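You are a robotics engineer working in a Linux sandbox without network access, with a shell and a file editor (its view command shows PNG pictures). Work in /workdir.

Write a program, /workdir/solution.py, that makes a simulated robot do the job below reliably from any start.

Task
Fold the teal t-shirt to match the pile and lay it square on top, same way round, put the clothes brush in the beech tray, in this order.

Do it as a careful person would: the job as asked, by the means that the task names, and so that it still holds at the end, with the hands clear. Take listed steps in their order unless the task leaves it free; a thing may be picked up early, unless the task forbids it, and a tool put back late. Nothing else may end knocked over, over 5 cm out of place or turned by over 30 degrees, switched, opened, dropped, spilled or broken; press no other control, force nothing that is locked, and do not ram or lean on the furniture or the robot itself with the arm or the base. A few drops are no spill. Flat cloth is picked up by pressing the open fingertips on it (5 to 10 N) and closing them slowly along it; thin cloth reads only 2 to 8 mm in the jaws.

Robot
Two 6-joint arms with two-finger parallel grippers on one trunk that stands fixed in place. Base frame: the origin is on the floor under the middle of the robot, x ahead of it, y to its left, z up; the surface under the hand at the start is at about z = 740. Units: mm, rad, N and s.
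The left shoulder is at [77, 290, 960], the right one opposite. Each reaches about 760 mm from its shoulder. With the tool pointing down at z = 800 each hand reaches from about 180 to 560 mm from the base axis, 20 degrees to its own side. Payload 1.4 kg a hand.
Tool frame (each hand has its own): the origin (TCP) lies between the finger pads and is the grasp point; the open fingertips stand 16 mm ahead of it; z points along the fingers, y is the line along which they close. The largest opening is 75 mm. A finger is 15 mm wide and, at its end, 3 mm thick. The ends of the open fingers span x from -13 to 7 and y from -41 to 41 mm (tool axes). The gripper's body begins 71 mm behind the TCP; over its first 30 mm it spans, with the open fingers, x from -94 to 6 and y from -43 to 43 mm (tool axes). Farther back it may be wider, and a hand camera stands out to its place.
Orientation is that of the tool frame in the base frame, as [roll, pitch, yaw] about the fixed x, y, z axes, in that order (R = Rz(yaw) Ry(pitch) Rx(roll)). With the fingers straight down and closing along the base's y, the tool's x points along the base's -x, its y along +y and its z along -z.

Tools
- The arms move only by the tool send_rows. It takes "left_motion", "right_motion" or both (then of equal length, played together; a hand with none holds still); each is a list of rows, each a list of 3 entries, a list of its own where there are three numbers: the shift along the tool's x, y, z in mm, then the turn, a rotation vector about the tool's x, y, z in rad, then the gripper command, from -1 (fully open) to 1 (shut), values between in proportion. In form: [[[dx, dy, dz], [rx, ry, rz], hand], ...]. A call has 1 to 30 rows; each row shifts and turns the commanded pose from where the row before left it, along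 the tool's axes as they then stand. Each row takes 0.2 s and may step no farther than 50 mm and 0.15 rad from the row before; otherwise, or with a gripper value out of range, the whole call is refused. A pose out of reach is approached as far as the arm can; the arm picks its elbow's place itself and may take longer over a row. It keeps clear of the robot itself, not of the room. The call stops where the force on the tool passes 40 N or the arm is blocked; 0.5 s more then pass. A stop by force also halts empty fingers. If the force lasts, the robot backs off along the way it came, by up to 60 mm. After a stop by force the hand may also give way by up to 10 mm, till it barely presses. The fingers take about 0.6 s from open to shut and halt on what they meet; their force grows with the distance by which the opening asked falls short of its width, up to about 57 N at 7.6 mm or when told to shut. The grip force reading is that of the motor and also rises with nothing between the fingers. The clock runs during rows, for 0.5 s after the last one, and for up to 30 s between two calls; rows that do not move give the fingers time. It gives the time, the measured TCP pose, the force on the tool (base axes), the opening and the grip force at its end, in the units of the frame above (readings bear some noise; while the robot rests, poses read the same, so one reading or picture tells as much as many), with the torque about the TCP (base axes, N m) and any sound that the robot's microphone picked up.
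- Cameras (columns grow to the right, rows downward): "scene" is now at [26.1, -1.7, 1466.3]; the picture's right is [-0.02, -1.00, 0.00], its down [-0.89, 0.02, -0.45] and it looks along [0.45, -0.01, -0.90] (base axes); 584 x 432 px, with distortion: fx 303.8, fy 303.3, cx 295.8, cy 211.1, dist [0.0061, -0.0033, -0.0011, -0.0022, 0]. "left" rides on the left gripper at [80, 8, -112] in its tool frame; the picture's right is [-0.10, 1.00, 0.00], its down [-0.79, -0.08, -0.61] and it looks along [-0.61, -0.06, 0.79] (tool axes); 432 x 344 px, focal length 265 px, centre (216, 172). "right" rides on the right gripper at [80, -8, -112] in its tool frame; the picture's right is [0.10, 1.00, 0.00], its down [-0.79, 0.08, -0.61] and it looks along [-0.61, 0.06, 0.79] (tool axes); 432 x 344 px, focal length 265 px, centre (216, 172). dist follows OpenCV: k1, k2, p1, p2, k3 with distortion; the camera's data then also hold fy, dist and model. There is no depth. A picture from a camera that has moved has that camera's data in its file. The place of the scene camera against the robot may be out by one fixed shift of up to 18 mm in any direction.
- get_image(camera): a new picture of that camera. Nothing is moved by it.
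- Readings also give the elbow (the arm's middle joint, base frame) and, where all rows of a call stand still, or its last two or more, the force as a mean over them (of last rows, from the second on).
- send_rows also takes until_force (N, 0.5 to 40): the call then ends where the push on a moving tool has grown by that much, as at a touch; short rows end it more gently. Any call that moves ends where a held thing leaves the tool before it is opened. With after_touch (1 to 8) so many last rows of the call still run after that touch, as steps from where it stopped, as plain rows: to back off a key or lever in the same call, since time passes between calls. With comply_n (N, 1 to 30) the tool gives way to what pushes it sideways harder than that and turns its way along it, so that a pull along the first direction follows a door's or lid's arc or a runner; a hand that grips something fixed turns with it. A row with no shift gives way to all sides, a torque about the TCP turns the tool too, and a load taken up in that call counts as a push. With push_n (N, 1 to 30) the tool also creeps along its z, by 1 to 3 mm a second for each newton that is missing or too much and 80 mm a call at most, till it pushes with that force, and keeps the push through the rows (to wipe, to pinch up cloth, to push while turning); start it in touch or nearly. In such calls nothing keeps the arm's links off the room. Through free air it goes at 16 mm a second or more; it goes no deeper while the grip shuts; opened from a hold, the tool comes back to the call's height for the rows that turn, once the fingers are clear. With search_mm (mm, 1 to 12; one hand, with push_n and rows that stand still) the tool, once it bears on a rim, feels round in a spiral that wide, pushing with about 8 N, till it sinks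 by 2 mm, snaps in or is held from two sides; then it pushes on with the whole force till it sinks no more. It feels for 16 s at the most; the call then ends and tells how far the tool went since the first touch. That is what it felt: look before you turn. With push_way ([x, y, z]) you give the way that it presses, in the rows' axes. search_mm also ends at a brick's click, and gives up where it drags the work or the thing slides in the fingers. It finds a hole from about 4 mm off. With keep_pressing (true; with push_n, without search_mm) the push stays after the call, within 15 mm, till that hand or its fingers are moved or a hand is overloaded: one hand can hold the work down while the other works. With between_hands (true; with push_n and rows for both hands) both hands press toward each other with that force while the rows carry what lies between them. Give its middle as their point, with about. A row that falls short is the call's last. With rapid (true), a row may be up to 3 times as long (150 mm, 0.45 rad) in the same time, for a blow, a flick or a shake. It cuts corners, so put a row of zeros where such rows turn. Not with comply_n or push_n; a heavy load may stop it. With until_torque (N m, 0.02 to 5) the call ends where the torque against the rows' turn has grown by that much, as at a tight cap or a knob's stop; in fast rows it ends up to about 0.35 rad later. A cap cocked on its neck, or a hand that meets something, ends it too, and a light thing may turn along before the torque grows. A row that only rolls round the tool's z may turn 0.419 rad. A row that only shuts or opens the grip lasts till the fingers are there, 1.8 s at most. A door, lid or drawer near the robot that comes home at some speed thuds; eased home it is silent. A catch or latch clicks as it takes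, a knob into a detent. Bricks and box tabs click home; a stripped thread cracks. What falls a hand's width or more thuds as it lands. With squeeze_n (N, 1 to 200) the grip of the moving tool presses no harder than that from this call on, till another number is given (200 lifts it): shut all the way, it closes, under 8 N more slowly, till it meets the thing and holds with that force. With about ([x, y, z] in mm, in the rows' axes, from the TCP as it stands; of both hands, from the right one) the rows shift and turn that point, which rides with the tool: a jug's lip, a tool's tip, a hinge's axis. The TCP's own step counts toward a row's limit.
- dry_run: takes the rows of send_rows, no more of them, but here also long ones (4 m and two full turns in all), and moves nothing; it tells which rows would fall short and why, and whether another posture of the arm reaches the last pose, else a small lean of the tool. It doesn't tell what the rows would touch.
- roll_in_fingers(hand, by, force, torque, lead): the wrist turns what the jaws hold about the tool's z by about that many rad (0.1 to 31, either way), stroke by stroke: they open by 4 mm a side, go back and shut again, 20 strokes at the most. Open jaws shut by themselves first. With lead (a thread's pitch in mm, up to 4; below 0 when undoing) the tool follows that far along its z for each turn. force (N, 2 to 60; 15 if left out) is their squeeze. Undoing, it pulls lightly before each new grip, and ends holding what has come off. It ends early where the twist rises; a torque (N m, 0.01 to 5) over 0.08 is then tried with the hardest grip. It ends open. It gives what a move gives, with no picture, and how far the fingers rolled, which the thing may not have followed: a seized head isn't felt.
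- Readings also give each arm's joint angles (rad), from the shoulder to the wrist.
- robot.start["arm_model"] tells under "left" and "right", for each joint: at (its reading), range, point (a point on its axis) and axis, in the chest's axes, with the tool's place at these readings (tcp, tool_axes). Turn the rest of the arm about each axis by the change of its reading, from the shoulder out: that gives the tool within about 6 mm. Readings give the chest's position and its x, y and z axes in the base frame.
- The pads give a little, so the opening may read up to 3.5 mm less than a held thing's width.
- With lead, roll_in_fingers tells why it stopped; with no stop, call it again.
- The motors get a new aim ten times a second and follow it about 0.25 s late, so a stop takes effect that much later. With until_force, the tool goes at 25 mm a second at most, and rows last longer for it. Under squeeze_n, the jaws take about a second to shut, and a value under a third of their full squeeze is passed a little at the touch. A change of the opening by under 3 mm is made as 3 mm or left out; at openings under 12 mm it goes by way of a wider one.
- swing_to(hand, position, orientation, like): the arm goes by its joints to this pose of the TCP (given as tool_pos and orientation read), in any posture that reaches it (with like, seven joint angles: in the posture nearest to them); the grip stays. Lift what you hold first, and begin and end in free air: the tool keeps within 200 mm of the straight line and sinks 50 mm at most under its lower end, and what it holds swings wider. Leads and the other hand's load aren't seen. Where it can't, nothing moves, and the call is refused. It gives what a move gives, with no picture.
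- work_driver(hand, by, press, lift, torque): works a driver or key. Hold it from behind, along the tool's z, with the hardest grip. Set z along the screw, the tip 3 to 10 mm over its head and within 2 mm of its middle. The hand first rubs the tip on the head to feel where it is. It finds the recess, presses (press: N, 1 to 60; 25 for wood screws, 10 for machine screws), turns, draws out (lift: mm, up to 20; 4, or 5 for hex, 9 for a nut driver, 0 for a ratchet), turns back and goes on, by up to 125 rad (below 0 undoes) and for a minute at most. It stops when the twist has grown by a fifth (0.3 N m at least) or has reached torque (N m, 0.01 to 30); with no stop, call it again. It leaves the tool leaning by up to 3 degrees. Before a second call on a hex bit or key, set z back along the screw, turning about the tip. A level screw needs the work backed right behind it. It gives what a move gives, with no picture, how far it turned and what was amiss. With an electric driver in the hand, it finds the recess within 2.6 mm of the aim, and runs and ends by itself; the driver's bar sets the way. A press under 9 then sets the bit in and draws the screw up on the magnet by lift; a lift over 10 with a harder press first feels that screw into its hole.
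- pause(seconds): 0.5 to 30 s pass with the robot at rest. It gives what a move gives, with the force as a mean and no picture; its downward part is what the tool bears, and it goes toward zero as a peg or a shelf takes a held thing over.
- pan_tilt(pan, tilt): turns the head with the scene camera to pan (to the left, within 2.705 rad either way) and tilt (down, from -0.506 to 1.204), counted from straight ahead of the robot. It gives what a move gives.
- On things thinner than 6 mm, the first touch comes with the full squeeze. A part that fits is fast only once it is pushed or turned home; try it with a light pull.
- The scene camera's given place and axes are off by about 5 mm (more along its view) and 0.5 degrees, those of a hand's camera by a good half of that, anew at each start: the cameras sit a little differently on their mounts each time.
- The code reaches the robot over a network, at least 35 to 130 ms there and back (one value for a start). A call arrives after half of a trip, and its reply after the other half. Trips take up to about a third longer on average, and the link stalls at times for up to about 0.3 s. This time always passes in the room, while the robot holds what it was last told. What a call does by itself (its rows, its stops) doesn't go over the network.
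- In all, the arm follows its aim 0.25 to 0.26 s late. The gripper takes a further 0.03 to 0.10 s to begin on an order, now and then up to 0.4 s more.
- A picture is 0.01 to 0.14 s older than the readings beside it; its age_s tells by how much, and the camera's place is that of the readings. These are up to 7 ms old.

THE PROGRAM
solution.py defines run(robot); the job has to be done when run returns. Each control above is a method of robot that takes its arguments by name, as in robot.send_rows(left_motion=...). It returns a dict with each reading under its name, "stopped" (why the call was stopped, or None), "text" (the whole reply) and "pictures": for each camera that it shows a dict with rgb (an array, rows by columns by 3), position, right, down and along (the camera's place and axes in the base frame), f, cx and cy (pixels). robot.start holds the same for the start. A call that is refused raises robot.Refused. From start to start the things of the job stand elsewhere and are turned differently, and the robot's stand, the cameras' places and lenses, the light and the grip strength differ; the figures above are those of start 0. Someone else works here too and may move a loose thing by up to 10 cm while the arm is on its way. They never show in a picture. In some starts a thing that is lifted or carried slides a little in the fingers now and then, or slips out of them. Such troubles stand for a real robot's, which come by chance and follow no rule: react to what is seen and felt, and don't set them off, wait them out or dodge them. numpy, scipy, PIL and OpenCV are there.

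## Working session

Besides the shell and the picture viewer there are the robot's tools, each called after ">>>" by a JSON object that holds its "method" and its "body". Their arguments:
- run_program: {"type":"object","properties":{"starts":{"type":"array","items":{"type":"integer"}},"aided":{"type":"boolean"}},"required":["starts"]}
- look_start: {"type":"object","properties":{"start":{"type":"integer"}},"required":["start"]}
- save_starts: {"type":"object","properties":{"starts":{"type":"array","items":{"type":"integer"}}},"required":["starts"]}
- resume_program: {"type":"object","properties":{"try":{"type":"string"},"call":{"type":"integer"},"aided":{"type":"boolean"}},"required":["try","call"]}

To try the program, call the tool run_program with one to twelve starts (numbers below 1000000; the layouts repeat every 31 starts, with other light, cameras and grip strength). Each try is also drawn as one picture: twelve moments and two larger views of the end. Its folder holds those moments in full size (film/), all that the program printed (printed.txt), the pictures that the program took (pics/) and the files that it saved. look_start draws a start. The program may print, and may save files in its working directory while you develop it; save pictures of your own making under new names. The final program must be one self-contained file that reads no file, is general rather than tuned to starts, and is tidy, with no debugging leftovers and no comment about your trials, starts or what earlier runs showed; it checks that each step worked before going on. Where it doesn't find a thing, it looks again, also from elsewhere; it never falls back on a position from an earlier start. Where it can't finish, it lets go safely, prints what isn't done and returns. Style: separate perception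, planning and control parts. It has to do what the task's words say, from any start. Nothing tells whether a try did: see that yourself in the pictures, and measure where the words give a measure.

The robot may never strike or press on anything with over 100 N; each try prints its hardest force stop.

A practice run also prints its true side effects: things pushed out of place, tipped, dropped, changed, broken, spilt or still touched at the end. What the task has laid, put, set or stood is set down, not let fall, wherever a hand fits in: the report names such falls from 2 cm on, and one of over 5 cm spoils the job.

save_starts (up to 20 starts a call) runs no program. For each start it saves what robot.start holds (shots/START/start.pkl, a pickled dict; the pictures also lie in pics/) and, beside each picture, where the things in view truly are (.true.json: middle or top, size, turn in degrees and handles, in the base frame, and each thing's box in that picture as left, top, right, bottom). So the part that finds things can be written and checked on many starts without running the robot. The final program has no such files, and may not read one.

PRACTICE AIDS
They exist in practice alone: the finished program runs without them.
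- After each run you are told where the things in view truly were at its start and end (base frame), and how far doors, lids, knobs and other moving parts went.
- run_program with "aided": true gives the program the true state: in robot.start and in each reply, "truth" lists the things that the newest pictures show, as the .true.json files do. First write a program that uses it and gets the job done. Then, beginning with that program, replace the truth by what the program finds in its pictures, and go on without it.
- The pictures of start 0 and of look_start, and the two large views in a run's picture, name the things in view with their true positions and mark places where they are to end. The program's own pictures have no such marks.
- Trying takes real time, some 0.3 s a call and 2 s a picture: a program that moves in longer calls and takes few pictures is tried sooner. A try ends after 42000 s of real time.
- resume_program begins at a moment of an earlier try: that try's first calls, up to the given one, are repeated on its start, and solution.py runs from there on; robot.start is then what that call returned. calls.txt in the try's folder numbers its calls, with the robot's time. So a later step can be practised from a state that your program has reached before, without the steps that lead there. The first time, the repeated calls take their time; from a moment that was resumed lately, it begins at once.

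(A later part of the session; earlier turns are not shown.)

```bash
cd /workdir; cat src/e_ctl.py
```

```text
# ---------------------------------------------------------------------------------------------
# Control: moving the arms
# ---------------------------------------------------------------------------------------------

SQUEEZE = 50.0  # N
TOUCH = 20.0  # N: more than the joints' friction makes of the force reading
SHORTFALL = re.compile(r"(left|right) hand out of reach.*?\(row (\d+):.*?short by ([\d.]+) mm and ([\d.]+) rad")


def blend(start, end, share):
    """The fingertip place and tool axes at a share of the way from one pose to another."""
    return start[0] + share * (end[0] - start[0]), start[1] @ turn(share * rotvec_of(start[1].T @ end[1]))


class Hands:
    """Plays ways on the robot. aim is each hand's last goal as a true pose; told and sent are poses as they are read."""

    def __init__(self, robot):
        self.robot = robot
        self.reply = robot.start
        self.calibration = {h: Calibration(h) for h in HANDS}
        self.told = {h: self.reading(h) for h in HANDS}
        self.aim, self.sent = dict(self.told), dict(self.told)
        self.drag = {h: np.zeros(4) for h in HANDS}
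        self.jaws = {h: 0.0 if self.grip_force(h) > 5 else min(self.opening(h), FULL_OPENING) for h in HANDS}

    def reading(self, hand):
        axes = Rotation.from_euler("xyz", self.reply[hand + "_orientation"]).as_matrix()
        return np.array(self.reply[hand + "_tool_pos"], float) + axes @ FINGERTIP, axes

    def pose(self, hand):
        return self.calibration[hand].true_pose(*self.reading(hand))

    def tip(self, hand):
        return self.pose(hand)[0]

    def opening(self, hand):
        return self.reply[hand + "_opening"]

    def grip_force(self, hand):
        return self.reply[hand + "_grasp_force"]

    def loft(self, hand):
        """By how much a hand in free air rests higher over its aim than friction accounts for."""
        return float(np.clip(self.tip(hand)[2] - self.aim[hand][0][2] - 3, 0, 10))

    def move(self, *stops):
        """Takes the hands through the stops."""
        hands = [h for h in HANDS if any(h in stop.tips for stop in stops)]
        course = [{h: (*self.told[h], self.jaws[h]) for h in hands}]
        for stop in stops:
            course += self.leg(course[-1], stop)
        course, setbacks = course[1:], 0
        while course:
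            size = math.ceil(len(course) / math.ceil(len(course) / 30))
            halt = self.send(course[:size])
            if halt is None:
                course = course[size:]
            else:
                setbacks += 4 if self.reply["stopped"] else 1
                course = self.rejoin(course[halt:], setbacks)

    def leg(self, start, stop):
        """The poses, row by row, that lead from start to a stop."""
        other = next((Arm(h, *self.aim[h]) for h in HANDS if h not in stop.tips), None)
        wishes = {h: stop.axes.get(h, self.aim[h][1]) for h in stop.tips}
        axes = settle(stop.tips, wishes, stop.free, stop.floor, other)[0]
        self.aim.update({h: (np.array(stop.tips[h], float), axes[h]) for h in axes})

        def eased(poses):
            tips = {h: poses[h][0] for h in stop.tips}
            axes = settle(tips, {h: poses[h][1] for h in tips}, stop.free, stop.floor - 10, other)[0]
            return {h: (tips[h], axes[h]) for h in tips}

        end = dict(start)
        for h, pose in eased({h: self.calibration[h].read_pose(*self.aim[h]) for h in axes}).items():
            end[h] = (*Arm(h, *pose).braced(stop.loads.get(h, np.zeros(3))), start[h][2] if stop.opening is None else stop.opening)
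        poses = [start]
        for pose in self.between(start, end, min(stop.pace, 41), stop.rows):
            if not stop.loads and min(pose[h][0][2] for h in stop.tips) > stop.floor + 8:
                pose.update({h: (*better, pose[h][2]) for h, better in eased(pose).items()})
            poses += self.between(poses[-1], pose, 42, 1, 0.13)
        return poses[1:]

    @staticmethod
    def between(start, end, pace, rows, turn_pace=0.12):
        for h in start:
            angle = norm(rotvec_of(start[h][1].T @ end[h][1]))
            rows = max(rows, math.ceil((norm(end[h][0] - start[h][0]) + 17 * angle) / pace), math.ceil(angle / turn_pace))
        return [{h: (*blend(start[h], end[h], t), start[h][2] + t * (end[h][2] - start[h][2])) for h in start} for t in np.arange(1, rows + 1) / rows]

    def send(self, poses, **options):
        """One call of rows. Gives the index of the pose that it fell short of, or None if all were played."""
        motion, states = {}, {}
        for h in poses[0]:
            rows, states[h] = [], [(self.told[h], self.sent[h], self.drag[h])]
            for *wanted, self.jaws[h] in (pose[h] for pose in poses):
                (last_tip, last_axes), (tip, axes) = self.sent[h], self.lead(h, *wanted)
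                shift = last_axes.T @ (tip - axes @ FINGERTIP - last_tip) + FINGERTIP
                grip = float(np.clip(1 - 2 * self.jaws[h] / FULL_OPENING, -1, 1))
                rows.append([shift.tolist(), rotvec_of(last_axes.T @ axes).tolist(), grip])
                self.told[h], self.sent[h] = wanted, (tip, axes)
                states[h].append((self.told[h], self.sent[h], self.drag[h]))
            motion[h + "_motion"] = rows
        self.reply = self.robot.send_rows(squeeze_n=SQUEEZE, **motion, **options)
        return self.note_stop(poses) if self.reply["stopped"] else self.note_shortfall(poses, states)

    def note_stop(self, poses):
        """After a stop the robot goes on from where the hands are read."""
        for h in poses[0]:
            self.told[h] = self.sent[h] = self.reading(h)
            self.drag[h] = np.zeros(4)
        return int(np.argmin([max(norm(self.told[h][0] - pose[h][0]) for h in pose) for pose in poses]))

    def note_shortfall(self, poses, states):
        """A row that is out of reach ends its call, and the robot goes on from as far along that row as it came."""
        shortfalls = {h: (int(row), float(shift), float(angle)) for h, row, shift, angle in SHORTFALL.findall(self.reply["text"])}
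        if not shortfalls:
            return None
        row = min(shortfalls.values())[0]
        for h in poses[0]:
            (told, sent, _), (next_told, next_sent, self.drag[h]) = states[h][row - 1:row + 1]
            _, shift, angle = shortfalls.get(h, (row, 0, 0))
            length = norm(next_sent[0] - sent[0]) + 100 * norm(rotvec_of(sent[1].T @ next_sent[1]))
            share = max(1 - (shift + 100 * angle) / max(length, 0.1), 0)
            self.told[h], self.sent[h], self.jaws[h] = blend(told, next_told, share), blend(sent, next_sent, share), poses[row - 1][h][2]
        return row - 1

    def lead(self, hand, tip, axes):
        """The pose to send for a wanted one: ahead of it by what friction holds the moving joints back."""
        arm = Arm(hand, tip, axes)
        moved = arm.main_joints - Arm(hand, *self.told[hand]).main_joints
        self.drag[hand] = np.clip(self.drag[hand] + np.clip(moved / 0.012, -0.5, 0.5), -1, 1)
        return arm.nudged((JOINT_LAG * self.drag[hand] - JOINT_SAG))

    def rejoin(self, course, setbacks):
        """After a call that fell short of the first of these poses: the way on along them from where the hands are."""
        here = {h: (*self.told[h], self.jaws[h]) for h in course[0]}
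        gap = max(norm(here[h][0] - course[0][h][0]) for h in here)
        if setbacks > 15 or gap > 60 or "blocked" in (self.reply["stopped"] or ""):
            self.aim.update({h: self.pose(h) for h in here})
            raise Trouble("an arm could not follow its way")
        rest = course[1:] or (course if self.reply["stopped"] else [])
        return self.between(here, rest[0], 42, 1, 0.13) + rest[1:] if rest else []

    def pinch(self, places, axes, opening, top=TABLE_Z, clear=18.0, press=6.0):
        """Presses the open fingertips on the cloth at the places and closes them along it."""
        places = {h: places[h] + axes[h][:2, 0] * np.clip(30 * axes[h][2, 0], -7, 7) for h in places}

        def over(height, offsets=None):
            return {h: at(places[h], top + height) + (offsets[h] if offsets else 0) for h in places}

        self.move(Stop(over(clear + 45), axes, opening, pace=48), Stop(over(clear), axes, pace=18))
        trim = {h: at(np.clip(0.6 * (places[h] - self.tip(h)[:2]), -6, 6), -0.6 * self.loft(h)) for h in places}
        firm, light = ({h: part * press * UP for h in places} for part in (1.0, 0.8))
        self.move(Stop(over(4, trim), axes, pace=6), Stop(over(3, trim), axes, pace=8, loads=light),
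                  Stop(over(-1, trim), axes, 15, rows=math.ceil((opening - 15) / 6), loads=firm),
                  Stop(over(0, trim), axes, 0, loads=firm), Stop(over(3, trim), axes, rows=3, loads=light))

    def slide(self, places, axes, shift, press=5.0):
        """Presses the open fingertips on the cloth at the places and slides it over the table."""
        def over(height, moved=0.0):
            return {h: at(places[h] + moved * shift, TABLE_Z + height) for h in places}

        loads = {h: press * UP for h in places}
        self.move(Stop(over(65), axes, PINCH_OPENING, pace=48), Stop(over(18), axes, pace=18), Stop(over(4), axes, pace=6), Stop(over(2), axes, loads=loads, rows=2),
                  Stop(over(2, 1), axes, pace=8, loads=loads), Stop(over(20, 1), axes, pace=8), Stop(over(70, 1), axes))

    def feel_table(self, stop):
        """The heights at which the fingertips are read when they touch the table under a stop."""
        self.move(replace(stop, tips={h: at(tip, TABLE_Z - 2 - self.loft(h)) for h, tip in stop.tips.items()}, pace=4))
        return {h: self.tip(h)[2] for h in stop.tips}

    def skim(self, groups, way_off):
        """Moves just above the table, group by group, and makes up for the height by which each group ends off.

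        The hands feel for the table at the end of the first group. Where one is kept from its way, both go straight up.
        """
        self.move(*groups[0])
        loft = {h: self.loft(h) for h in groups[0][-1].tips}
        level = {h: z + 2 - SKIM_Z for h, z in self.feel_table(groups[0][-1]).items()}
        trim = {h: level[h] - loft[h] for h in level}
        hindered = max(level.values()) > 13
        for stops in groups[1:]:
            if hindered:
                break
            self.move(*[replace(stop, tips={h: tip + trim[h] * UP for h, tip in stop.tips.items()}) for stop in stops])
            for h, tip in stops[-1].tips.items():
                off = self.tip(h) - tip - level[h] * UP
                trim[h] = float(np.clip(trim[h] - off[2] * (0.7 if off[2] > 0 else 0.3), level[h] - loft[h] - 8, level[h] + 3))
                hindered |= off[2] > 14 or norm(off) > 30
        self.move(*([Stop({h: at(self.tip(h), 860) for h in level}, pace=20)] if hindered else way_off))

    def lower(self, stop):
        """Takes the hands gently down to a stop. Tells whether nothing has held them up."""
        self.move(replace(stop, pace=8))
        return all(self.tip(h)[2] - tip[2] < 12 for h, tip in stop.tips.items())

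    def let_go(self, hands, opening, rise=60.0):
        """Opens the fingers where they are and draws them off."""
        self.move(Stop({h: self.aim[h][0] + 3 * UP for h in hands}, opening=opening, rows=3),
                  Stop({h: self.aim[h][0] + rise * unit(UP - self.aim[h][1][:, 2]) for h in hands}, pace=15))

    def set_down(self):
        """Lowers whatever the hands hold until it is borne, and lets go of it."""
        hands = [h for h in HANDS if self.jaws[h] < self.opening(h) - 0.5 and self.grip_force(h) > 5]
        if hands:
            here = {h: (*self.told[h], self.jaws[h]) for h in hands}
            low = {h: (at(tip, min(tip[2], TABLE_Z + 22)), axes, jaws) for h, (tip, axes, jaws) in here.items()}
            self.send(self.between(here, low, 20, 1), until_force=TOUCH)
            self.aim.update({h: self.pose(h) for h in hands})
            self.let_go(hands, 60)

    def park(self):
        """Takes both hands up and aside, out of the scene camera's view of the table."""
        rest = {h: np.array([330.0, 350 * SIDE[h], 1090.0]) for h in HANDS}
        hands = [h for h in HANDS if norm(self.aim[h][0] - rest[h]) > 1]
        if hands:
            self.move(Stop({h: np.maximum(self.aim[h][0], (270, -np.inf, 880)) for h in hands}, pace=45),
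                      Stop({h: rest[h] for h in hands}, {h: tool_axes(10 * SIDE[h], 40) for h in hands}, pace=48))
```

```bash
cd /workdir; cat src/f_job.py
```

```text
# ---------------------------------------------------------------------------------------------
# Control: looking
# ---------------------------------------------------------------------------------------------

class Eyes:
    """Takes the pictures, and looks again, also from elsewhere, for what one of them does not show."""

    def __init__(self, robot, hands):
        self.robot, self.hands = robot, hands
        self.pan, self.fix, self.view = None, None, None

    def picture(self, camera):
        return self.robot.get_image(camera=camera)["pictures"][camera]

    def look(self, pan=0.0):
        """A new view of the whole table, with the hands out of the way."""
        pictures = []
        if pan != self.pan:
            self.robot.pan_tilt(pan=pan, tilt=1.2)
            pictures.append(self.picture("scene"))
        self.hands.park()
        pictures.append(self.picture("scene"))
        if pan != self.pan:
            self.pan, self.fix = pan, aim_scene_camera(pictures)
        self.view = View(Camera(pictures[-1], self.fix))

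    def glance(self):
        """A view of the table with the hands left where they are."""
        return View(Camera(self.picture("scene"), self.fix))

    def find(self, name, finder, fresh=True):
        """What a finder makes of the table."""
        for pan in ([] if fresh else [None]) + [self.pan or 0.0, 0.3, -0.3]:
            if pan is not None:
                self.look(pan)
            found = finder(self.view)
            if found is not None:
                return found
        raise Trouble(f"the {name} is not to be seen")

    def sight(self, hand):
        return Sight(self.picture(hand), Arm(hand, *self.hands.reading(hand)), self.hands.opening(hand))

    def close_view(self, hand, place, laden=False):
        """The table round a place, as a hand's camera sees it."""
        return View(self.hands.calibration[hand].camera(self.sight(hand), laden), place - 190, place + 190)

    def calibrate(self, hand, shirt):
        """Shows a hand the shirt from many sides, to learn how far its readings are off. Tells whether that has worked."""
        self.hands.park()
        sights = []
        for stop in sight_stops(shirt, hand):
            self.hands.move(stop)
            sights.append(self.sight(hand))
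        return self.hands.calibration[hand].learn(sights, [1] * (len(sights) - 1) + [2], shirt)


# ---------------------------------------------------------------------------------------------
# Control: the job, step by step
# ---------------------------------------------------------------------------------------------

LEAST_CLOTH = 1.0  # the opening under which the fingers are empty
BOTH_LAYERS = 2.4  # the opening from which they hold the shirt's front and back


class Job:
    def __init__(self, robot):
        self.hands = Hands(robot)
        self.eyes = Eyes(robot, self.hands)
        self.home = self.pile = self.tray = self.clutter = self.site = None
        self.to_do = ["fold the t-shirt and lay it on the pile", "put the clothes brush in the tray"]

    def survey(self):
        """Finds the things, chooses the site for the folding and clears it of the brush."""
        self.home = self.pile = self.eyes.find("pile", find_pile)
        self.tray = self.eyes.find("tray", find_tray, fresh=False)
        brush = self.eyes.find("brush", find_brush, fresh=False)
        clutter = find_clutter(self.eyes.view, brush)
        self.clutter = clutter[self.tray.distance(clutter) > 60]
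        self.site = plan_strip(self.tray, self.clutter)
        rest = plan_brush_rest(self.site, self.pile, self.clutter)
        self.calibrate_hands()
        for attempt in range(6):
            brush = self.eyes.find("brush", find_brush, fresh=attempt > 0)
            if norm(brush.middle - rest.middle) < 30:
                return
            self.shift_brush("left", brush, rest)
        raise Trouble("the brush could not be moved out of the way")

    def calibrate_hands(self):
        for _ in range(3):
            shirt = self.see_shirt(fresh=False)
            agreed = [self.eyes.calibrate(hand, shirt) for hand in ("right", "left")]
            if norm(self.see_shirt().mean(0) - shirt.mean(0)) < 12 and all(agreed):
                return
        raise Trouble("the cameras do not agree on where the t-shirt lies")

    def see_shirt(self, fresh=True):
        return self.eyes.find("t-shirt", lambda view: find_shirt(view, self.pile), fresh)

    def see_strip(self, fresh=True):
        """The outline of the shirt with its sides folded under, and the box along it."""
        outline = self.see_shirt(fresh)
        outline = self.eyes.view.lifted(outline, STRIP_Z)
        return outline, measure_strip(outline, self.site.heading)

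    def see_pile(self, goal, shape=PILE, strip=None, fresh=True):
        """Finds the pile on the way from where it was to a goal."""
        guesses = [self.pile.toward(goal, share) for share in (1, 0.65, 0.3, 0)]
        self.pile = self.eyes.find("pile", lambda view: follow_pile(view, guesses, shape, strip), fresh)

    def push_pile(self, arcs, shape=PILE, strip=None):
        self.hands.skim(*push_course(self.pile, arcs, topped=shape is TOPPED_PILE))
        self.see_pile(reduce(lambda pile, step: arc(pile, *step), arcs, self.pile), shape, strip)

    def take_cloth(self, pinches, opening, thickness=LEAST_CLOTH, **more):
        """Pinches the cloth, again farther in and harder where a hand holds less than a thickness. Gives the tool axes."""
        wanting = None
        for attempt in range(5):
            places, axes = pinches(3.0 * attempt)
            self.hands.pinch({h: places[h] for h in wanting or places}, axes, opening + 4 * attempt, press=6.5 + 0.9 * attempt, **more)
            wanting = [h for h in places if self.hands.opening(h) < (thickness if attempt < 3 else LEAST_CLOTH)]
            if not wanting:
                return axes
            self.hands.let_go(wanting, opening, 30)
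        raise Trouble("the cloth could not be pinched")

    def carry_cloth(self, parts):
        for stops in parts:
            if min(self.hands.opening(h) for h in HANDS) < LEAST_CLOTH / 2 and stops[0].opening is None:
                raise Trouble("the cloth slipped from the fingers")
            self.hands.move(*stops)

    def draw_shirt_near(self):
        """Slides the shirt toward the robot if its shoulder lies too far off. Gives its outline."""
        shirt = self.see_shirt(fresh=False)
        for _ in range(3):
            draw = plan_draw(shirt)
            if draw is None:
                break
            self.hands.slide(*draw)
            shirt = self.see_shirt()
        return shirt

    def fold_sides(self):
        """Makes the shirt into a strip on the site."""
        hands = self.hands
        shirt = self.draw_shirt_near()
        self.take_cloth(lambda deeper: fold_line_pinch(shirt, "right", deeper), WIDE_PINCH, BOTH_LAYERS)
        hem = hands.aim["right"][0][:2]
        hands.move(Stop({"right": at(hem + (18, -4), 775)}, pace=15),
                   Stop({"right": at(hem + (43, -24), 790)}, {"right": tool_axes(15, 50, 80)}))  # leans out of the left arm's way
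        self.take_cloth(lambda deeper: fold_line_pinch(shirt, "left", deeper), PINCH_OPENING)
        self.carry_cloth(wrap_course({h: hands.aim[h][0] for h in HANDS}, self.site))

    def fetch_pile(self):
        """Slides the pile up to the strip's hem."""
        _, strip = self.see_strip()
        if abs(strip.size[0] - STRIP_SIZE[0]) > 70 or abs(strip.size[1] - STRIP_SIZE[1]) > 70:
            raise Trouble("the t-shirt's sides are not folded under")
        berth = pile_berth(strip)
        self.see_pile(self.pile, fresh=False)
        self.home = self.pile
        for slack in (1.0, 1.4, 2.2):
            for _ in range(3):
                if not can_straddle(self.pile, self.home, berth):
                    self.push_pile(plan_fetch(self.pile, berth, self.tray), strip=strip)
            self.hands.skim(*berth_course(self.pile, berth.at(berth.point(0, 4), berth.heading + 2.5)))
            self.see_pile(berth, strip=strip)
            if berth_miss(self.pile, berth) < slack:
                return
        raise Trouble("the pile could not be brought up to the t-shirt")

    def fold_onto_pile(self):
        """Draws the strip onto the pile, and aims anew before it is laid down: it may have swung, or dragged the top shirt along."""
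        hands, bare = self.hands, self.pile
        shirt, strip = self.see_strip(fresh=False)
        axes = self.take_cloth(lambda deeper: middle_pinches(strip, shirt, deeper), WIDE_PINCH, BOTH_LAYERS, top=TABLE_Z + 4, clear=26)
        held = {h: hands.tip(h) for h in HANDS}
        askew = 0.5 - np.clip(hands.opening("left") - hands.opening("right"), -2, 2)  # the thicker pinch has shortened its side more
        self.carry_cloth(flip_course(held, axes, strip, bare, askew)[:2])
        dragged = follow_top(self.eyes.close_view("left", bare.point(-60, 0)), bare)
        askew += np.clip((shoulder_overhang(self.eyes.glance(), bare) - 12) / 4, 0, 7)
        self.carry_cloth(flip_course(held, axes, strip, dragged or bare, askew)[2:])
        if dragged and norm(dragged.middle - bare.middle) > 15:
            hands.skim(*square_course(dragged, bare))
        self.see_pile(bare, TOPPED_PILE)
        if norm(self.pile.middle - bare.middle) < 40 and abs(wrap(self.pile.heading - bare.heading)) < 18:
            self.pile = bare  # it has not moved, and was seen better without the shirt
        if sum(map(area, self.eyes.view.outlines(self.eyes.view.teal, 2000))) > 2 * math.prod(PILE.size):
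            raise Trouble("the t-shirt does not lie on the pile")

    def shirt_is_neat(self):
        """Whether the shirt lies within the outline of the pile."""
        outlines = self.eyes.view.outlines(self.eyes.view.teal, 2000, 12)
        silhouette = TOPPED_PILE.silhouette(self.eyes.view, self.pile.middle, self.pile.heading)
        return all(beyond(outline, silhouette).max() < 15 for outline in outlines)

    def return_pile(self, shape=TOPPED_PILE):
        """Turns the pile back and pushes it to where it stood."""
        goal = self.home.at(self.home.point(-9, -5), self.home.heading + 4)  # the pushes shear the pile a little
        for _ in range(2):
            if wrap(self.pile.heading - goal.heading) > 20:
                turned_back = goal.at((max(goal.middle[0], 305), self.pile.middle[1] - 10), goal.heading)
                self.hands.skim(*twist_course(self.pile, turned_back, self.tray))
                self.see_pile(turned_back, shape)
        for _ in range(5):
            if self.pile.local(goal.middle)[1] < -20 and abs(wrap(self.pile.heading - goal.heading)) < 45:
                self.push_pile(plan_return(self.pile, goal), shape)
        if not self.pile_is_home():
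            raise Trouble("the pile could not be put back")

    def pile_is_home(self):
        return norm(self.pile.middle - self.home.middle) < 45 and abs(wrap(self.pile.heading - self.home.heading)) < 25

    def grasp_brush(self, hand, brush, goal):
        """Takes the brush after a close look, with the lean that keeps it level at its goal. Tells whether the hand holds it."""
        hands, z = self.hands, TABLE_Z + BRUSH_GRIP
        pitch = pitch_of(brush_stop(hand, handier(hand, goal, z), z).axes[hand])
        brush = handier(hand, brush, z, pitch)
        for _ in range(5):
            axes = brush_stop(hand, brush, z, pitch).axes
            hands.move(Stop({hand: at(brush.middle, z) - 70 * axes[hand][:, 2]}, axes, FULL_OPENING, pace=45))
            seen = find_brush(self.eyes.close_view(hand, brush.middle))
            if seen is None:
                return False
            shift, turned = seen.middle - brush.middle, wrap(seen.heading - brush.heading, 180)
            if norm(shift) > 9 or abs(turned) > 8:
                brush = handier(hand, seen, z, pitch)
                continue
            brush = brush.at(seen.middle, brush.heading + turned)
            axes = brush_stop(hand, brush, z, pitch).axes
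            tips = {hand: at(brush.middle, z + 30 * abs(axes[hand][2, 1]))}
            if hands.lower(Stop(tips, axes)):
                hands.move(Stop(tips, axes, 0, rows=2), Stop(tips, axes, rows=3))
                if self.holds_brush(hand):
                    return True
            hands.let_go([hand], FULL_OPENING)
        return False

    def holds_brush(self, hand):
        return 24 < self.hands.opening(hand) < 55

    def shift_brush(self, hand, brush, goal, needs_tray=False):
        """One try at taking the brush and setting it down at a goal. With needs_tray, it is put back unless the hand sees the tray there."""
        hands = self.hands
        if not self.grasp_brush(hand, brush, goal):
            return
        tip, axes = hands.pose(hand)
        origin, z, pitch = brush.at(tip[:2], heading(axes[:2, 1]) - 90), tip[2], pitch_of(axes)
        hurdles = np.vstack([self.clutter, self.tray.rim(50)])

        def carry(start, end):
            for stops in in_groups(carry_course(hand, start, end, z, pitch, self.pile, hurdles), 9):
                if self.holds_brush(hand):
                    hands.move(*stops)
            return self.holds_brush(hand)

        def tray_below():
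            return follow_tray(self.eyes.close_view(hand, goal.middle, laden=True), self.tray)

        def lay_in_tray():
            tray = tray_below()
            if tray is None:
                return False
            inside = goal.at(tray.middle, goal.heading + wrap(tray.heading - goal.heading, 180) / 2)
            hands.move(brush_stop(hand, inside, z + HIGH_CARRY - 6, pitch, 10))
            if hands.lower(brush_stop(hand, inside, z + TRAY_FLOOR - 3, pitch)):
                return True
            tray = tray_below()  # the brush is either on the rim, or on the floor and low in the fingers
            return tray is not None and tray.distance(inside.corners()).max() < -5

        goal = handier(hand, goal, z, pitch)
        if carry(origin, goal):
            if not needs_tray:
                hands.lower(brush_stop(hand, goal, z, pitch))
            elif not lay_in_tray() and carry(goal, origin):
                hands.lower(brush_stop(hand, origin, z, pitch))
        hands.let_go([hand], BRUSH.size[1] + 14, 70)

    def put_brush_in_tray(self):
        """The left hand brings the brush within the reach of the right one, which lays it in the tray."""
        for attempt in range(9):
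            brush = self.eyes.find("brush", find_brush, fresh=attempt > 0)
            self.tray = self.eyes.find("tray", find_tray, fresh=False)
            if self.tray.distance(brush.corners(-8)).max() < 0:
                return
            if brush.middle[1] > 120:
                self.shift_brush("left", brush, HANDOVER)
            else:  # if the two cameras keep disagreeing about the tray, the scene camera has the last word
                self.shift_brush("right", brush, brush.at(self.tray.middle, self.tray.heading), needs_tray=attempt < 4)
        raise Trouble("the brush does not lie in the tray")

    def work(self):
        self.survey()
        self.fold_sides()
        self.fetch_pile()
        self.fold_onto_pile()
        self.return_pile()
        self.to_do.pop(0)
        if not self.shirt_is_neat():
            print("The t-shirt lies on the pile, but not quite square.")
        self.put_brush_in_tray()
        self.to_do.pop(0)

    def give_up(self):
        """Lets go, leaves the pile where it stood and takes the hands away."""
        self.hands.set_down()
        self.hands.park()
        if self.home is not None and not self.pile_is_home():
            self.see_pile(self.pile)
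            self.return_pile(PILE)


def run(robot):
    job = Job(robot)
    for stage in (job.work, job.give_up, job.hands.park):
        try:
            stage()
            break
        except (Trouble, ValueError, robot.Refused) as trouble:
            print(f"Stopped: {trouble}.")
    for step in job.to_do:
        print(f"Not done: {step}.")
```

```bash
cd /workdir; cat dev/log.py; cat mk.sh; ls runs/068_start1030; cat tools/gap.py; cat tools/mkprobe.py; cat dev/e35.py
```

```text
import time, builtins, os, pickle, traceback
_LOG = open("log.txt", "w") if os.getcwd() != "/workdir" else None
_T0 = time.time()
_N = [0]
DATA = []


def log(*a):
    builtins.print(*a, file=_LOG, flush=True)


def _where():
    return ">".join(f.name for f in traceback.extract_stack() if f.name in dir(Job) + ["park", "pinch", "let_go", "calibrate", "slide", "set_down", "feel_table", "lower"] and f.name not in ("work", "__init__"))


def _b(b):
    return f"Box(np.array([{b.middle[0]:.0f}., {b.middle[1]:.0f}]), {b.heading:.1f}, ({b.size[0]:.0f}, {b.size[1]:.0f}))" if isinstance(b, Box) else type(b).__name__


def _send(self, poses, old=Hands.send, **k):
    ok = old(self, poses, **k)
    _N[0] += 1
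    L = self.reply
    log(f"#{_N[0]} {_where()} t={L['time_s']} wall={time.time()-_T0:.0f}", L['stopped'] or "")
    for h in poses[0]:
        p, R = self.pose(h)
        log(f"    {h[0]} tip={p.round()} err={np.round(p-self.aim[h][0])} rot={np.degrees(norm(rotvec_of(R @ self.aim[h][1].T))):.0f} z={R[:,2].round(2)} y={R[:,1].round(2)} F={np.round(L[h+'_ft_force'])} op={L[h+'_opening']} gf={L[h+'_grasp_force']:.0f}")
    extra = [l for l in L["text"].split("\n") if not l.startswith(("time_s", "left_", "right_", "left joints", "right joints", "chest", "head", "stops so far"))]
    if extra and _LOG:
        log("   TEXT", extra)
    return ok


def _leg(self, start, stop, old=Hands.leg):
    out = old(self, start, stop)
    self.strain = max(Arm(h, at(self.aim[h][0], max(self.aim[h][0][2], stop.floor)), self.aim[h][1]).strain(stop.floor).max() for h in stop.tips)
    off = {h: round(np.degrees(norm(rotvec_of(stop.axes[h].T @ self.aim[h][1])))) for h in stop.axes if h in stop.tips and stop.floor == 745 and stop.tips[h][2] < 755}
    if self.strain > 0.03 or max(off.values(), default=0) > 6:
        log("   !! strain", _where(), round(self.strain, 2), off, {h: np.round(p).tolist() for h, p in stop.tips.items()})
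    return out


def _picture(self, camera):
    r = self.robot.get_image(camera=camera)
    _N[0] += 1
    T = r.get("truth", [])
    T = T if isinstance(T, list) else T.get("things", [])
    log(f"#{_N[0]} pic {camera} {_where()}")
    for t in T if camera == "scene" else []:
        if t["name"].startswith("folded") or t["name"] == "clothes brush":
            log("   truth", t["name"][:7], t["centre"], t["yaw"] + 90)
    DATA.append(dict(n=_N[0], cam=camera, tag=_where(), truth=T, fix=self.fix, pic=r["pictures"][camera], poses={h: self.hands.reading(h) for h in HANDS}, op={h: self.hands.opening(h) for h in HANDS}, cal={h: (c.mount, c.sizes) for h, c in self.hands.calibration.items()}))
    if _LOG:
        pickle.dump(DATA, open("data.pkl", "wb"))
    return r["pictures"][camera]


def _find(self, name, finder, fresh=True, old=Eyes.find):
    out = old(self, name, finder, fresh)
    log("   SEEN", name, _b(out))
    return out


def _spy(name):
    old = globals()[name]

    def new(*a, **k):
        out = old(*a, **k)
        log("   NOTE", name, _b(out) if isinstance(out, Box) or out is None else np.round(out).tolist())
        return out
    globals()[name] = new


for _n in ("plan_strip", "plan_brush_rest", "measure_strip", "plan_arcs", "find_brush", "follow_tray"):
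    _spy(_n)
Hands.send, Hands.leg, Eyes.picture, Eyes.find = _send, _leg, _picture, _find


def _learn(self, *a, old=Calibration.learn):
    ok = old(self, *a)
    p = a[0][-1].arm
    log("   NOTE cal", self.hand, np.round(self.true_pose(p.tip, p.axes)[0] - p.tip), np.round(np.degrees((self.sizes @ p.flaws())[3:])), np.round(self.mount[:3]), ok)
    return ok


Calibration.learn = _learn
_EYES = []


def _eyes(self, *a, old=Eyes.__init__):
    old(self, *a)
    _EYES.append(self)


def _pinch(self, places, *a, old=Hands.pinch, **k):
    old(self, places, *a, **k)
    for h in places:
        log("   PINCH", h, places[h].round(), self.opening(h))
        _EYES[-1].picture(h)


Eyes.__init__, Hands.pinch = _eyes, _pinch
_spy("follow_top")
_spy("shoulder_overhang")
_BIAS = [0.0]


def _flip(held, axes, strip, pile, askew, old=flip_course):
    log("   NOTE askew", round(float(askew), 1), _BIAS[0])
    return old(held, axes, strip, pile, askew + _BIAS[0])


flip_course = _flip
cd /workdir; cat src/[a-y]_*.py dev/log.py "$@" > solution.py; python3 -m py_compile solution.py; date
calls.txt
data.pkl
film
film.png
log.txt
pics
printed.txt
solution.py
"""gap.py RUNS: model gap between the arms at the shoulder pinch (commanded poses)"""
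import sys;sys.path.insert(0,'/workdir/tools')
from show import *
import solution
solution.log=lambda *a:None
out=[]
for d in runs(sys.argv[1]):
    D=pickle.load(open(d+'/data.pkl','rb'));L=open(d+'/log.txt').read()
    x=next(y for y in D if y['cam']=='left' and 'fold_sides' in y['tag'])
    cal=Calibration('left');cal.mount,cal.sizes=x['cal']['left']
    P=np.array(re.findall(r'PINCH left \[(.*?)\]',L)[0].split(),float)
    H=np.array(re.findall(r'PINCH right \[(.*?)\]',L)[0].split(),float)
    ax=level_axes({'left':P},{'left':tool_axes(0)})['left']
    t,a=cal.read_pose(at(P,739),ax);a=settle({'left':t},{'left':a},None,730)[0]['left']
    A=Arm('left',*Arm('left',t,a).braced(6.5*UP));B=Arm('right',*x['poses']['right'])
    (a,ra),(b,rb)=A.spheres(),B.spheres();G=np.linalg.norm(a[:,None]-b,axis=2)-rb-ra[:,None];i,j=np.unravel_index(G.argmin(),G.shape)
    out.append((G.min(),num(d),num(d)%31,i,j,P,H,A.tip.round(),a[i].round(),b[j].round()))
for o in sorted(out,key=lambda o:o[0])[:22]: print(round(o[0]),*o[1:])
print(np.round(sorted(o[0] for o in out)))
import sys;sys.path.insert(0,'/workdir/tools')
from show import *
import solution
solution.log=lambda *a:None
out={}
for d in runs('047,048,053,056,057'):
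    D=pickle.load(open(d+'/data.pkl','rb'));L=open(d+'/log.txt').read()
    x=next(y for y in D if y['cam']=='left' and 'fold_sides' in y['tag'])
    P=np.array(re.findall(r'PINCH left \[(.*?)\]',L)[0].split(),float)
    H=np.array(re.findall(r'PINCH right \[(.*?)\]',L)[0].split(),float)
    out[num(d)%31]=(num(d),P.tolist(),H.tolist(),x['cal']['left'][1].round(3).tolist(),x['cal']['right'][1].round(3).tolist())
open('/workdir/dev/cases.py','w').write('\nCASES='+repr([out[k] for k in sorted(out)])+'\n')

import re
def rows_of(poses):
    out=[]
    for (p,R),(q,S) in zip(poses,poses[1:]):
        out.append([(R.T@(q-S@FINGERTIP-p)+FINGERTIP).tolist(),rotvec_of(R.T@S).tolist(),0.9])
    return out
def run(robot):
    hands=Hands(robot);hands.park()
    for k,P,H,sl,sr in CASES:
        P,H=np.array(P),np.array(H);hands.calibration['left'].sizes=np.array(sl);hands.calibration['right'].sizes=np.array(sr)
        ax=level_axes({'left':P},{'left':tool_axes(0)})['left']
        t,a=hands.calibration['left'].read_pose(at(P,737),ax);a=settle({'left':t},{'left':a},None,730)[0]['left']
        low=Arm('left',t,a).braced(6.5*UP)
        res=[]
        for yaw,lean,tw in ((15,35,80),(15,45,80),(15,55,80),(15,45,60),(15,45,100)):
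            w=at(H+(43,-24),790);b=settle({'right':w},{'right':tool_axes(yaw,lean,tw)})[0]['right']
            w,b=hands.calibration['right'].read_pose(w,b)
            R=[hands.sent['right']]*3+[(w+(0,-120,30),b)]+[(w+(0,y,0),b) for y in range(-20,101,5)]
            Lp=[hands.sent['left'],(t+60*UP,a)]+[low]*(len(R)-2)
            txt=robot.dry_run(left_motion=rows_of(Lp),right_motion=rows_of(R))['text']
            m=re.findall(r'\(row (\d+): ([^;]*)',txt)
            res.append(','.join(f"{(int(n)-4)*5-20}{'' if 'other arm' in why else ' '+why[-12:]}" for n,why in m) or 'free')
        print(k,k%31,res)
```

```bash
cd /workdir; OMP_NUM_THREADS=1 python3 tools/rep.py 068 2>&1 | tail -30; cat tools/rep.py | head -80
```

```text
297: r3.0 l2.2 l3.5 r3.2 | strip 92 95 98 103 gap 27 | top L96 R105 a101,114 fold L88 R90 a-122,-113 neck 117 -5 hem 96 95 z38
      berth 6 4 -4 drag -12 3 -4 back 15 201 -3/24 200 2 end 14 4 -2/35 3 3 brush -5 2 0 0 
1024: r4.9 l3.8 l4.5 r2.8 | strip 89 107 93 105 gap 24 | top L98 R114 a93,89 fold L105 R88 a-120,-139 neck 105 -2 hem 86 67 z34
      berth 6 1 -3 drag 0 0 0 back 18 161 3/16 167 11 end 28 8 -2 brush 11 1 0 0 
1030: r4.5 l4.0 l4.0 r4.0 | strip 121 70 101 93 gap 28 | top L194 R-16 a304,167 fold L304 R-100 a143,48 neck 232 253 hem 112 155 z40
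      berth 4 5 -5 drag -16 20 -50 back 16 121 23/43 114 49 end 16 121 23/43 114 49 brush -677 -388 -5 0 TEXT18
1034: r4.0 l2.8 l5.6 r4.0 | strip 88 78 105 96 gap 21 | top L116 R94 a92,112 fold L101 R94 a-117,-102 neck 117 7 hem 104 105 z38
      berth 5 1 -3 drag -1 -0 0 back -7 95 -5/-7 98 1 end 0 -4 -2/5 1 4 brush 13 4 0 0 
1068: r3.4 l2.5 l2.5 r2.9 | strip 91 108 100 110 gap 23 | top L99 R131 a95,90 fold L93 R89 a-120,-125 neck 109 -12 hem 87 91 z45
      berth 5 -0 -4 drag 0 0 0 back 4 116 0/12 118 4 end 13 4 2 brush -7 20 0 0 
1090: r4.0 l4.0 l5.6 r4.0 | strip 102 88 101 99 gap 27 | top L107 R105 a103,109 fold L89 R77 a-116,-119 neck 114 6 hem 97 100 z41
      berth 5 1 -4 drag 0 0 0 back 6 114 0/11 114 2 end 5 1 2/15 3 4 brush -6 3 0 0 
1096: r3.9 l2.7 l3.9 r3.1 | strip 88 94 105 91 gap 25 | top L101 R103 a103,105 fold L92 R83 a-114,-121 neck 111 7 hem 102 94 z41
      berth 5 2 -4 drag -25 4 -7 back -20 100 -3/-7 97 0 end -6 -6 2/13 -3 5 brush 8 2 0 0 
1116: r2.9 l2.8 l3.0 r2.9 | strip 100 101 95 106 gap 25 | top L112 R100 a103,124 fold L84 R99 a-114,-87 neck 121 12 hem 106 112 z41
      berth 6 4 -4 drag -11 2 -2 back 8 205 -1/17 204 2 end 6 3 -1/23 1 2 brush 11 1 0 0 
1120: r4.1 l2.7 l4.4 r4.1 | strip 89 113 97 110 gap 25 | top L105 R109 a102,104 fold L99 R81 a-117,-116 neck 113 21 hem 97 86 z42
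      berth 7 -4 -2 drag 0 0 0 back -2 142 -4/4 145 2 end 7 -11 -1/21 -5 4 brush -2 -7 0 0 
1128: r2.9 l4.0 l3.2 r3.2 | strip 106 92 105 110 gap 28 | top L102 R111 a105,110 fold L85 R96 a-118,-96 neck 116 1 hem 104 96 z43
      berth 7 -2 -2 drag 0 0 0 back 3 226 1/7 226 3 end -6 -1 1/6 -1 3 brush -10 -5 0 0 
1163: r4.0 l2.6 l1.8 r4.3 l5.1 | strip 83 110 104 104 gap 25 | top L110 R102 a95,106 fold L98 R106 a-120,-105 neck 114 -1 hem 87 102 z41
      berth 7 -2 -2 drag -3 1 0 back 8 267 -3/14 271 2 end 17 -1 -1/32 4 4 brush 15 7 0 0 
1164: r5.1 l4.3 l2.0 r5.5 l4.7 | strip 102 90 105 96 gap 26 | top L103 R87 a93,110 fold L93 R95 a-124,-116 neck 107 12 hem 81 91 z38
      berth 5 -1 -3 drag 0 0 0 back 2 99 -2/9 102 3 end 9 -3 0/21 0 5 brush 5 -0 0 0 
"""rep.py RUN : one line a start: pinches, strip, berth error, packet against the top box, pile against its start"""
import sys;sys.path.insert(0,'/workdir/tools')
from show import *
I=lambda v:' '.join(f'{x:.0f}' for x in np.ravel(v))
def shirt(x): return next((t for t in x['truth'] if t['name'].startswith('teal')),None)
def packet(x):
    B=boxes(x);t=shirt(x)
    if not B or not t: return '-'
    c=B[0].local(np.array(t['corners'])[:,:2]);c=[c[np.argmax(c@d)] for d in ((1,1),(1,-1),(-1,1),(-1,-1))]
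    h=B[0].local(np.array(t['own_corners'])[:2,:2])
    return f"top L{c[0][1]:.0f} R{-c[1][1]:.0f} a{c[0][0]:.0f},{c[1][0]:.0f} fold L{c[2][1]:.0f} R{-c[3][1]:.0f} a{c[2][0]:.0f},{c[3][0]:.0f} neck {I(B[0].local(np.array(t['neck'][:2])))} hem {I(h[:,0])} z{t['top_z']-776:.0f}"
def rel(B,ref): return '/'.join(I([*r.local(b.middle),wrap(b.heading-r.heading)]) for b,r in zip(B,ref))
if __name__=='__main__':
  for d in runs(sys.argv[1],[int(k) for k in sys.argv[2:]]):
    D=pickle.load(open(d+'/data.pkl','rb'));L=open(d+'/log.txt').read()
    s=f"{num(d)}: "+' '.join(h[0]+o for h,o in re.findall(r'PINCH (\w+) .* ([\d.]+)\n',L))
    x=pick(D,'berth');t=shirt(x);B=boxes(x)
    if t and B:
        c=B[0].local(np.array(t['corners'])[:,:2]);c=np.array([c[np.argmax(c@d)] for d in ((1,1),(1,-1),(-1,1),(-1,-1))]);s+=f" | strip {I(c[:,1]*[1,-1,1,-1])} gap {c[2:,0].mean()-117:.0f}"
    s+=' | '+packet(pick(D,'end'))+'\n      berth '+rel(B[1:],B)+' drag '+rel(boxes(pick(D,'laid'))[:1],B)+' back '+rel(boxes(pick(D,'back')),boxes(D[1]))+' end '+rel(boxes(pick(D,'end')),boxes(D[1]))
    T={t['name']:t for t in pick(D,'end')['truth']};b=T.get('clothes brush');tr=T.get('tee tray')
    if b and tr: s+=' brush '+I([*Box(np.array(tr['top'][:2]),tr['yaw'],0).local(np.array(b['centre'][:2])),b['centre'][2]-761,b['tilt']])
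    print(s,'TEXT%d'%L.count('TEXT') if 'TEXT' in L else '')
```

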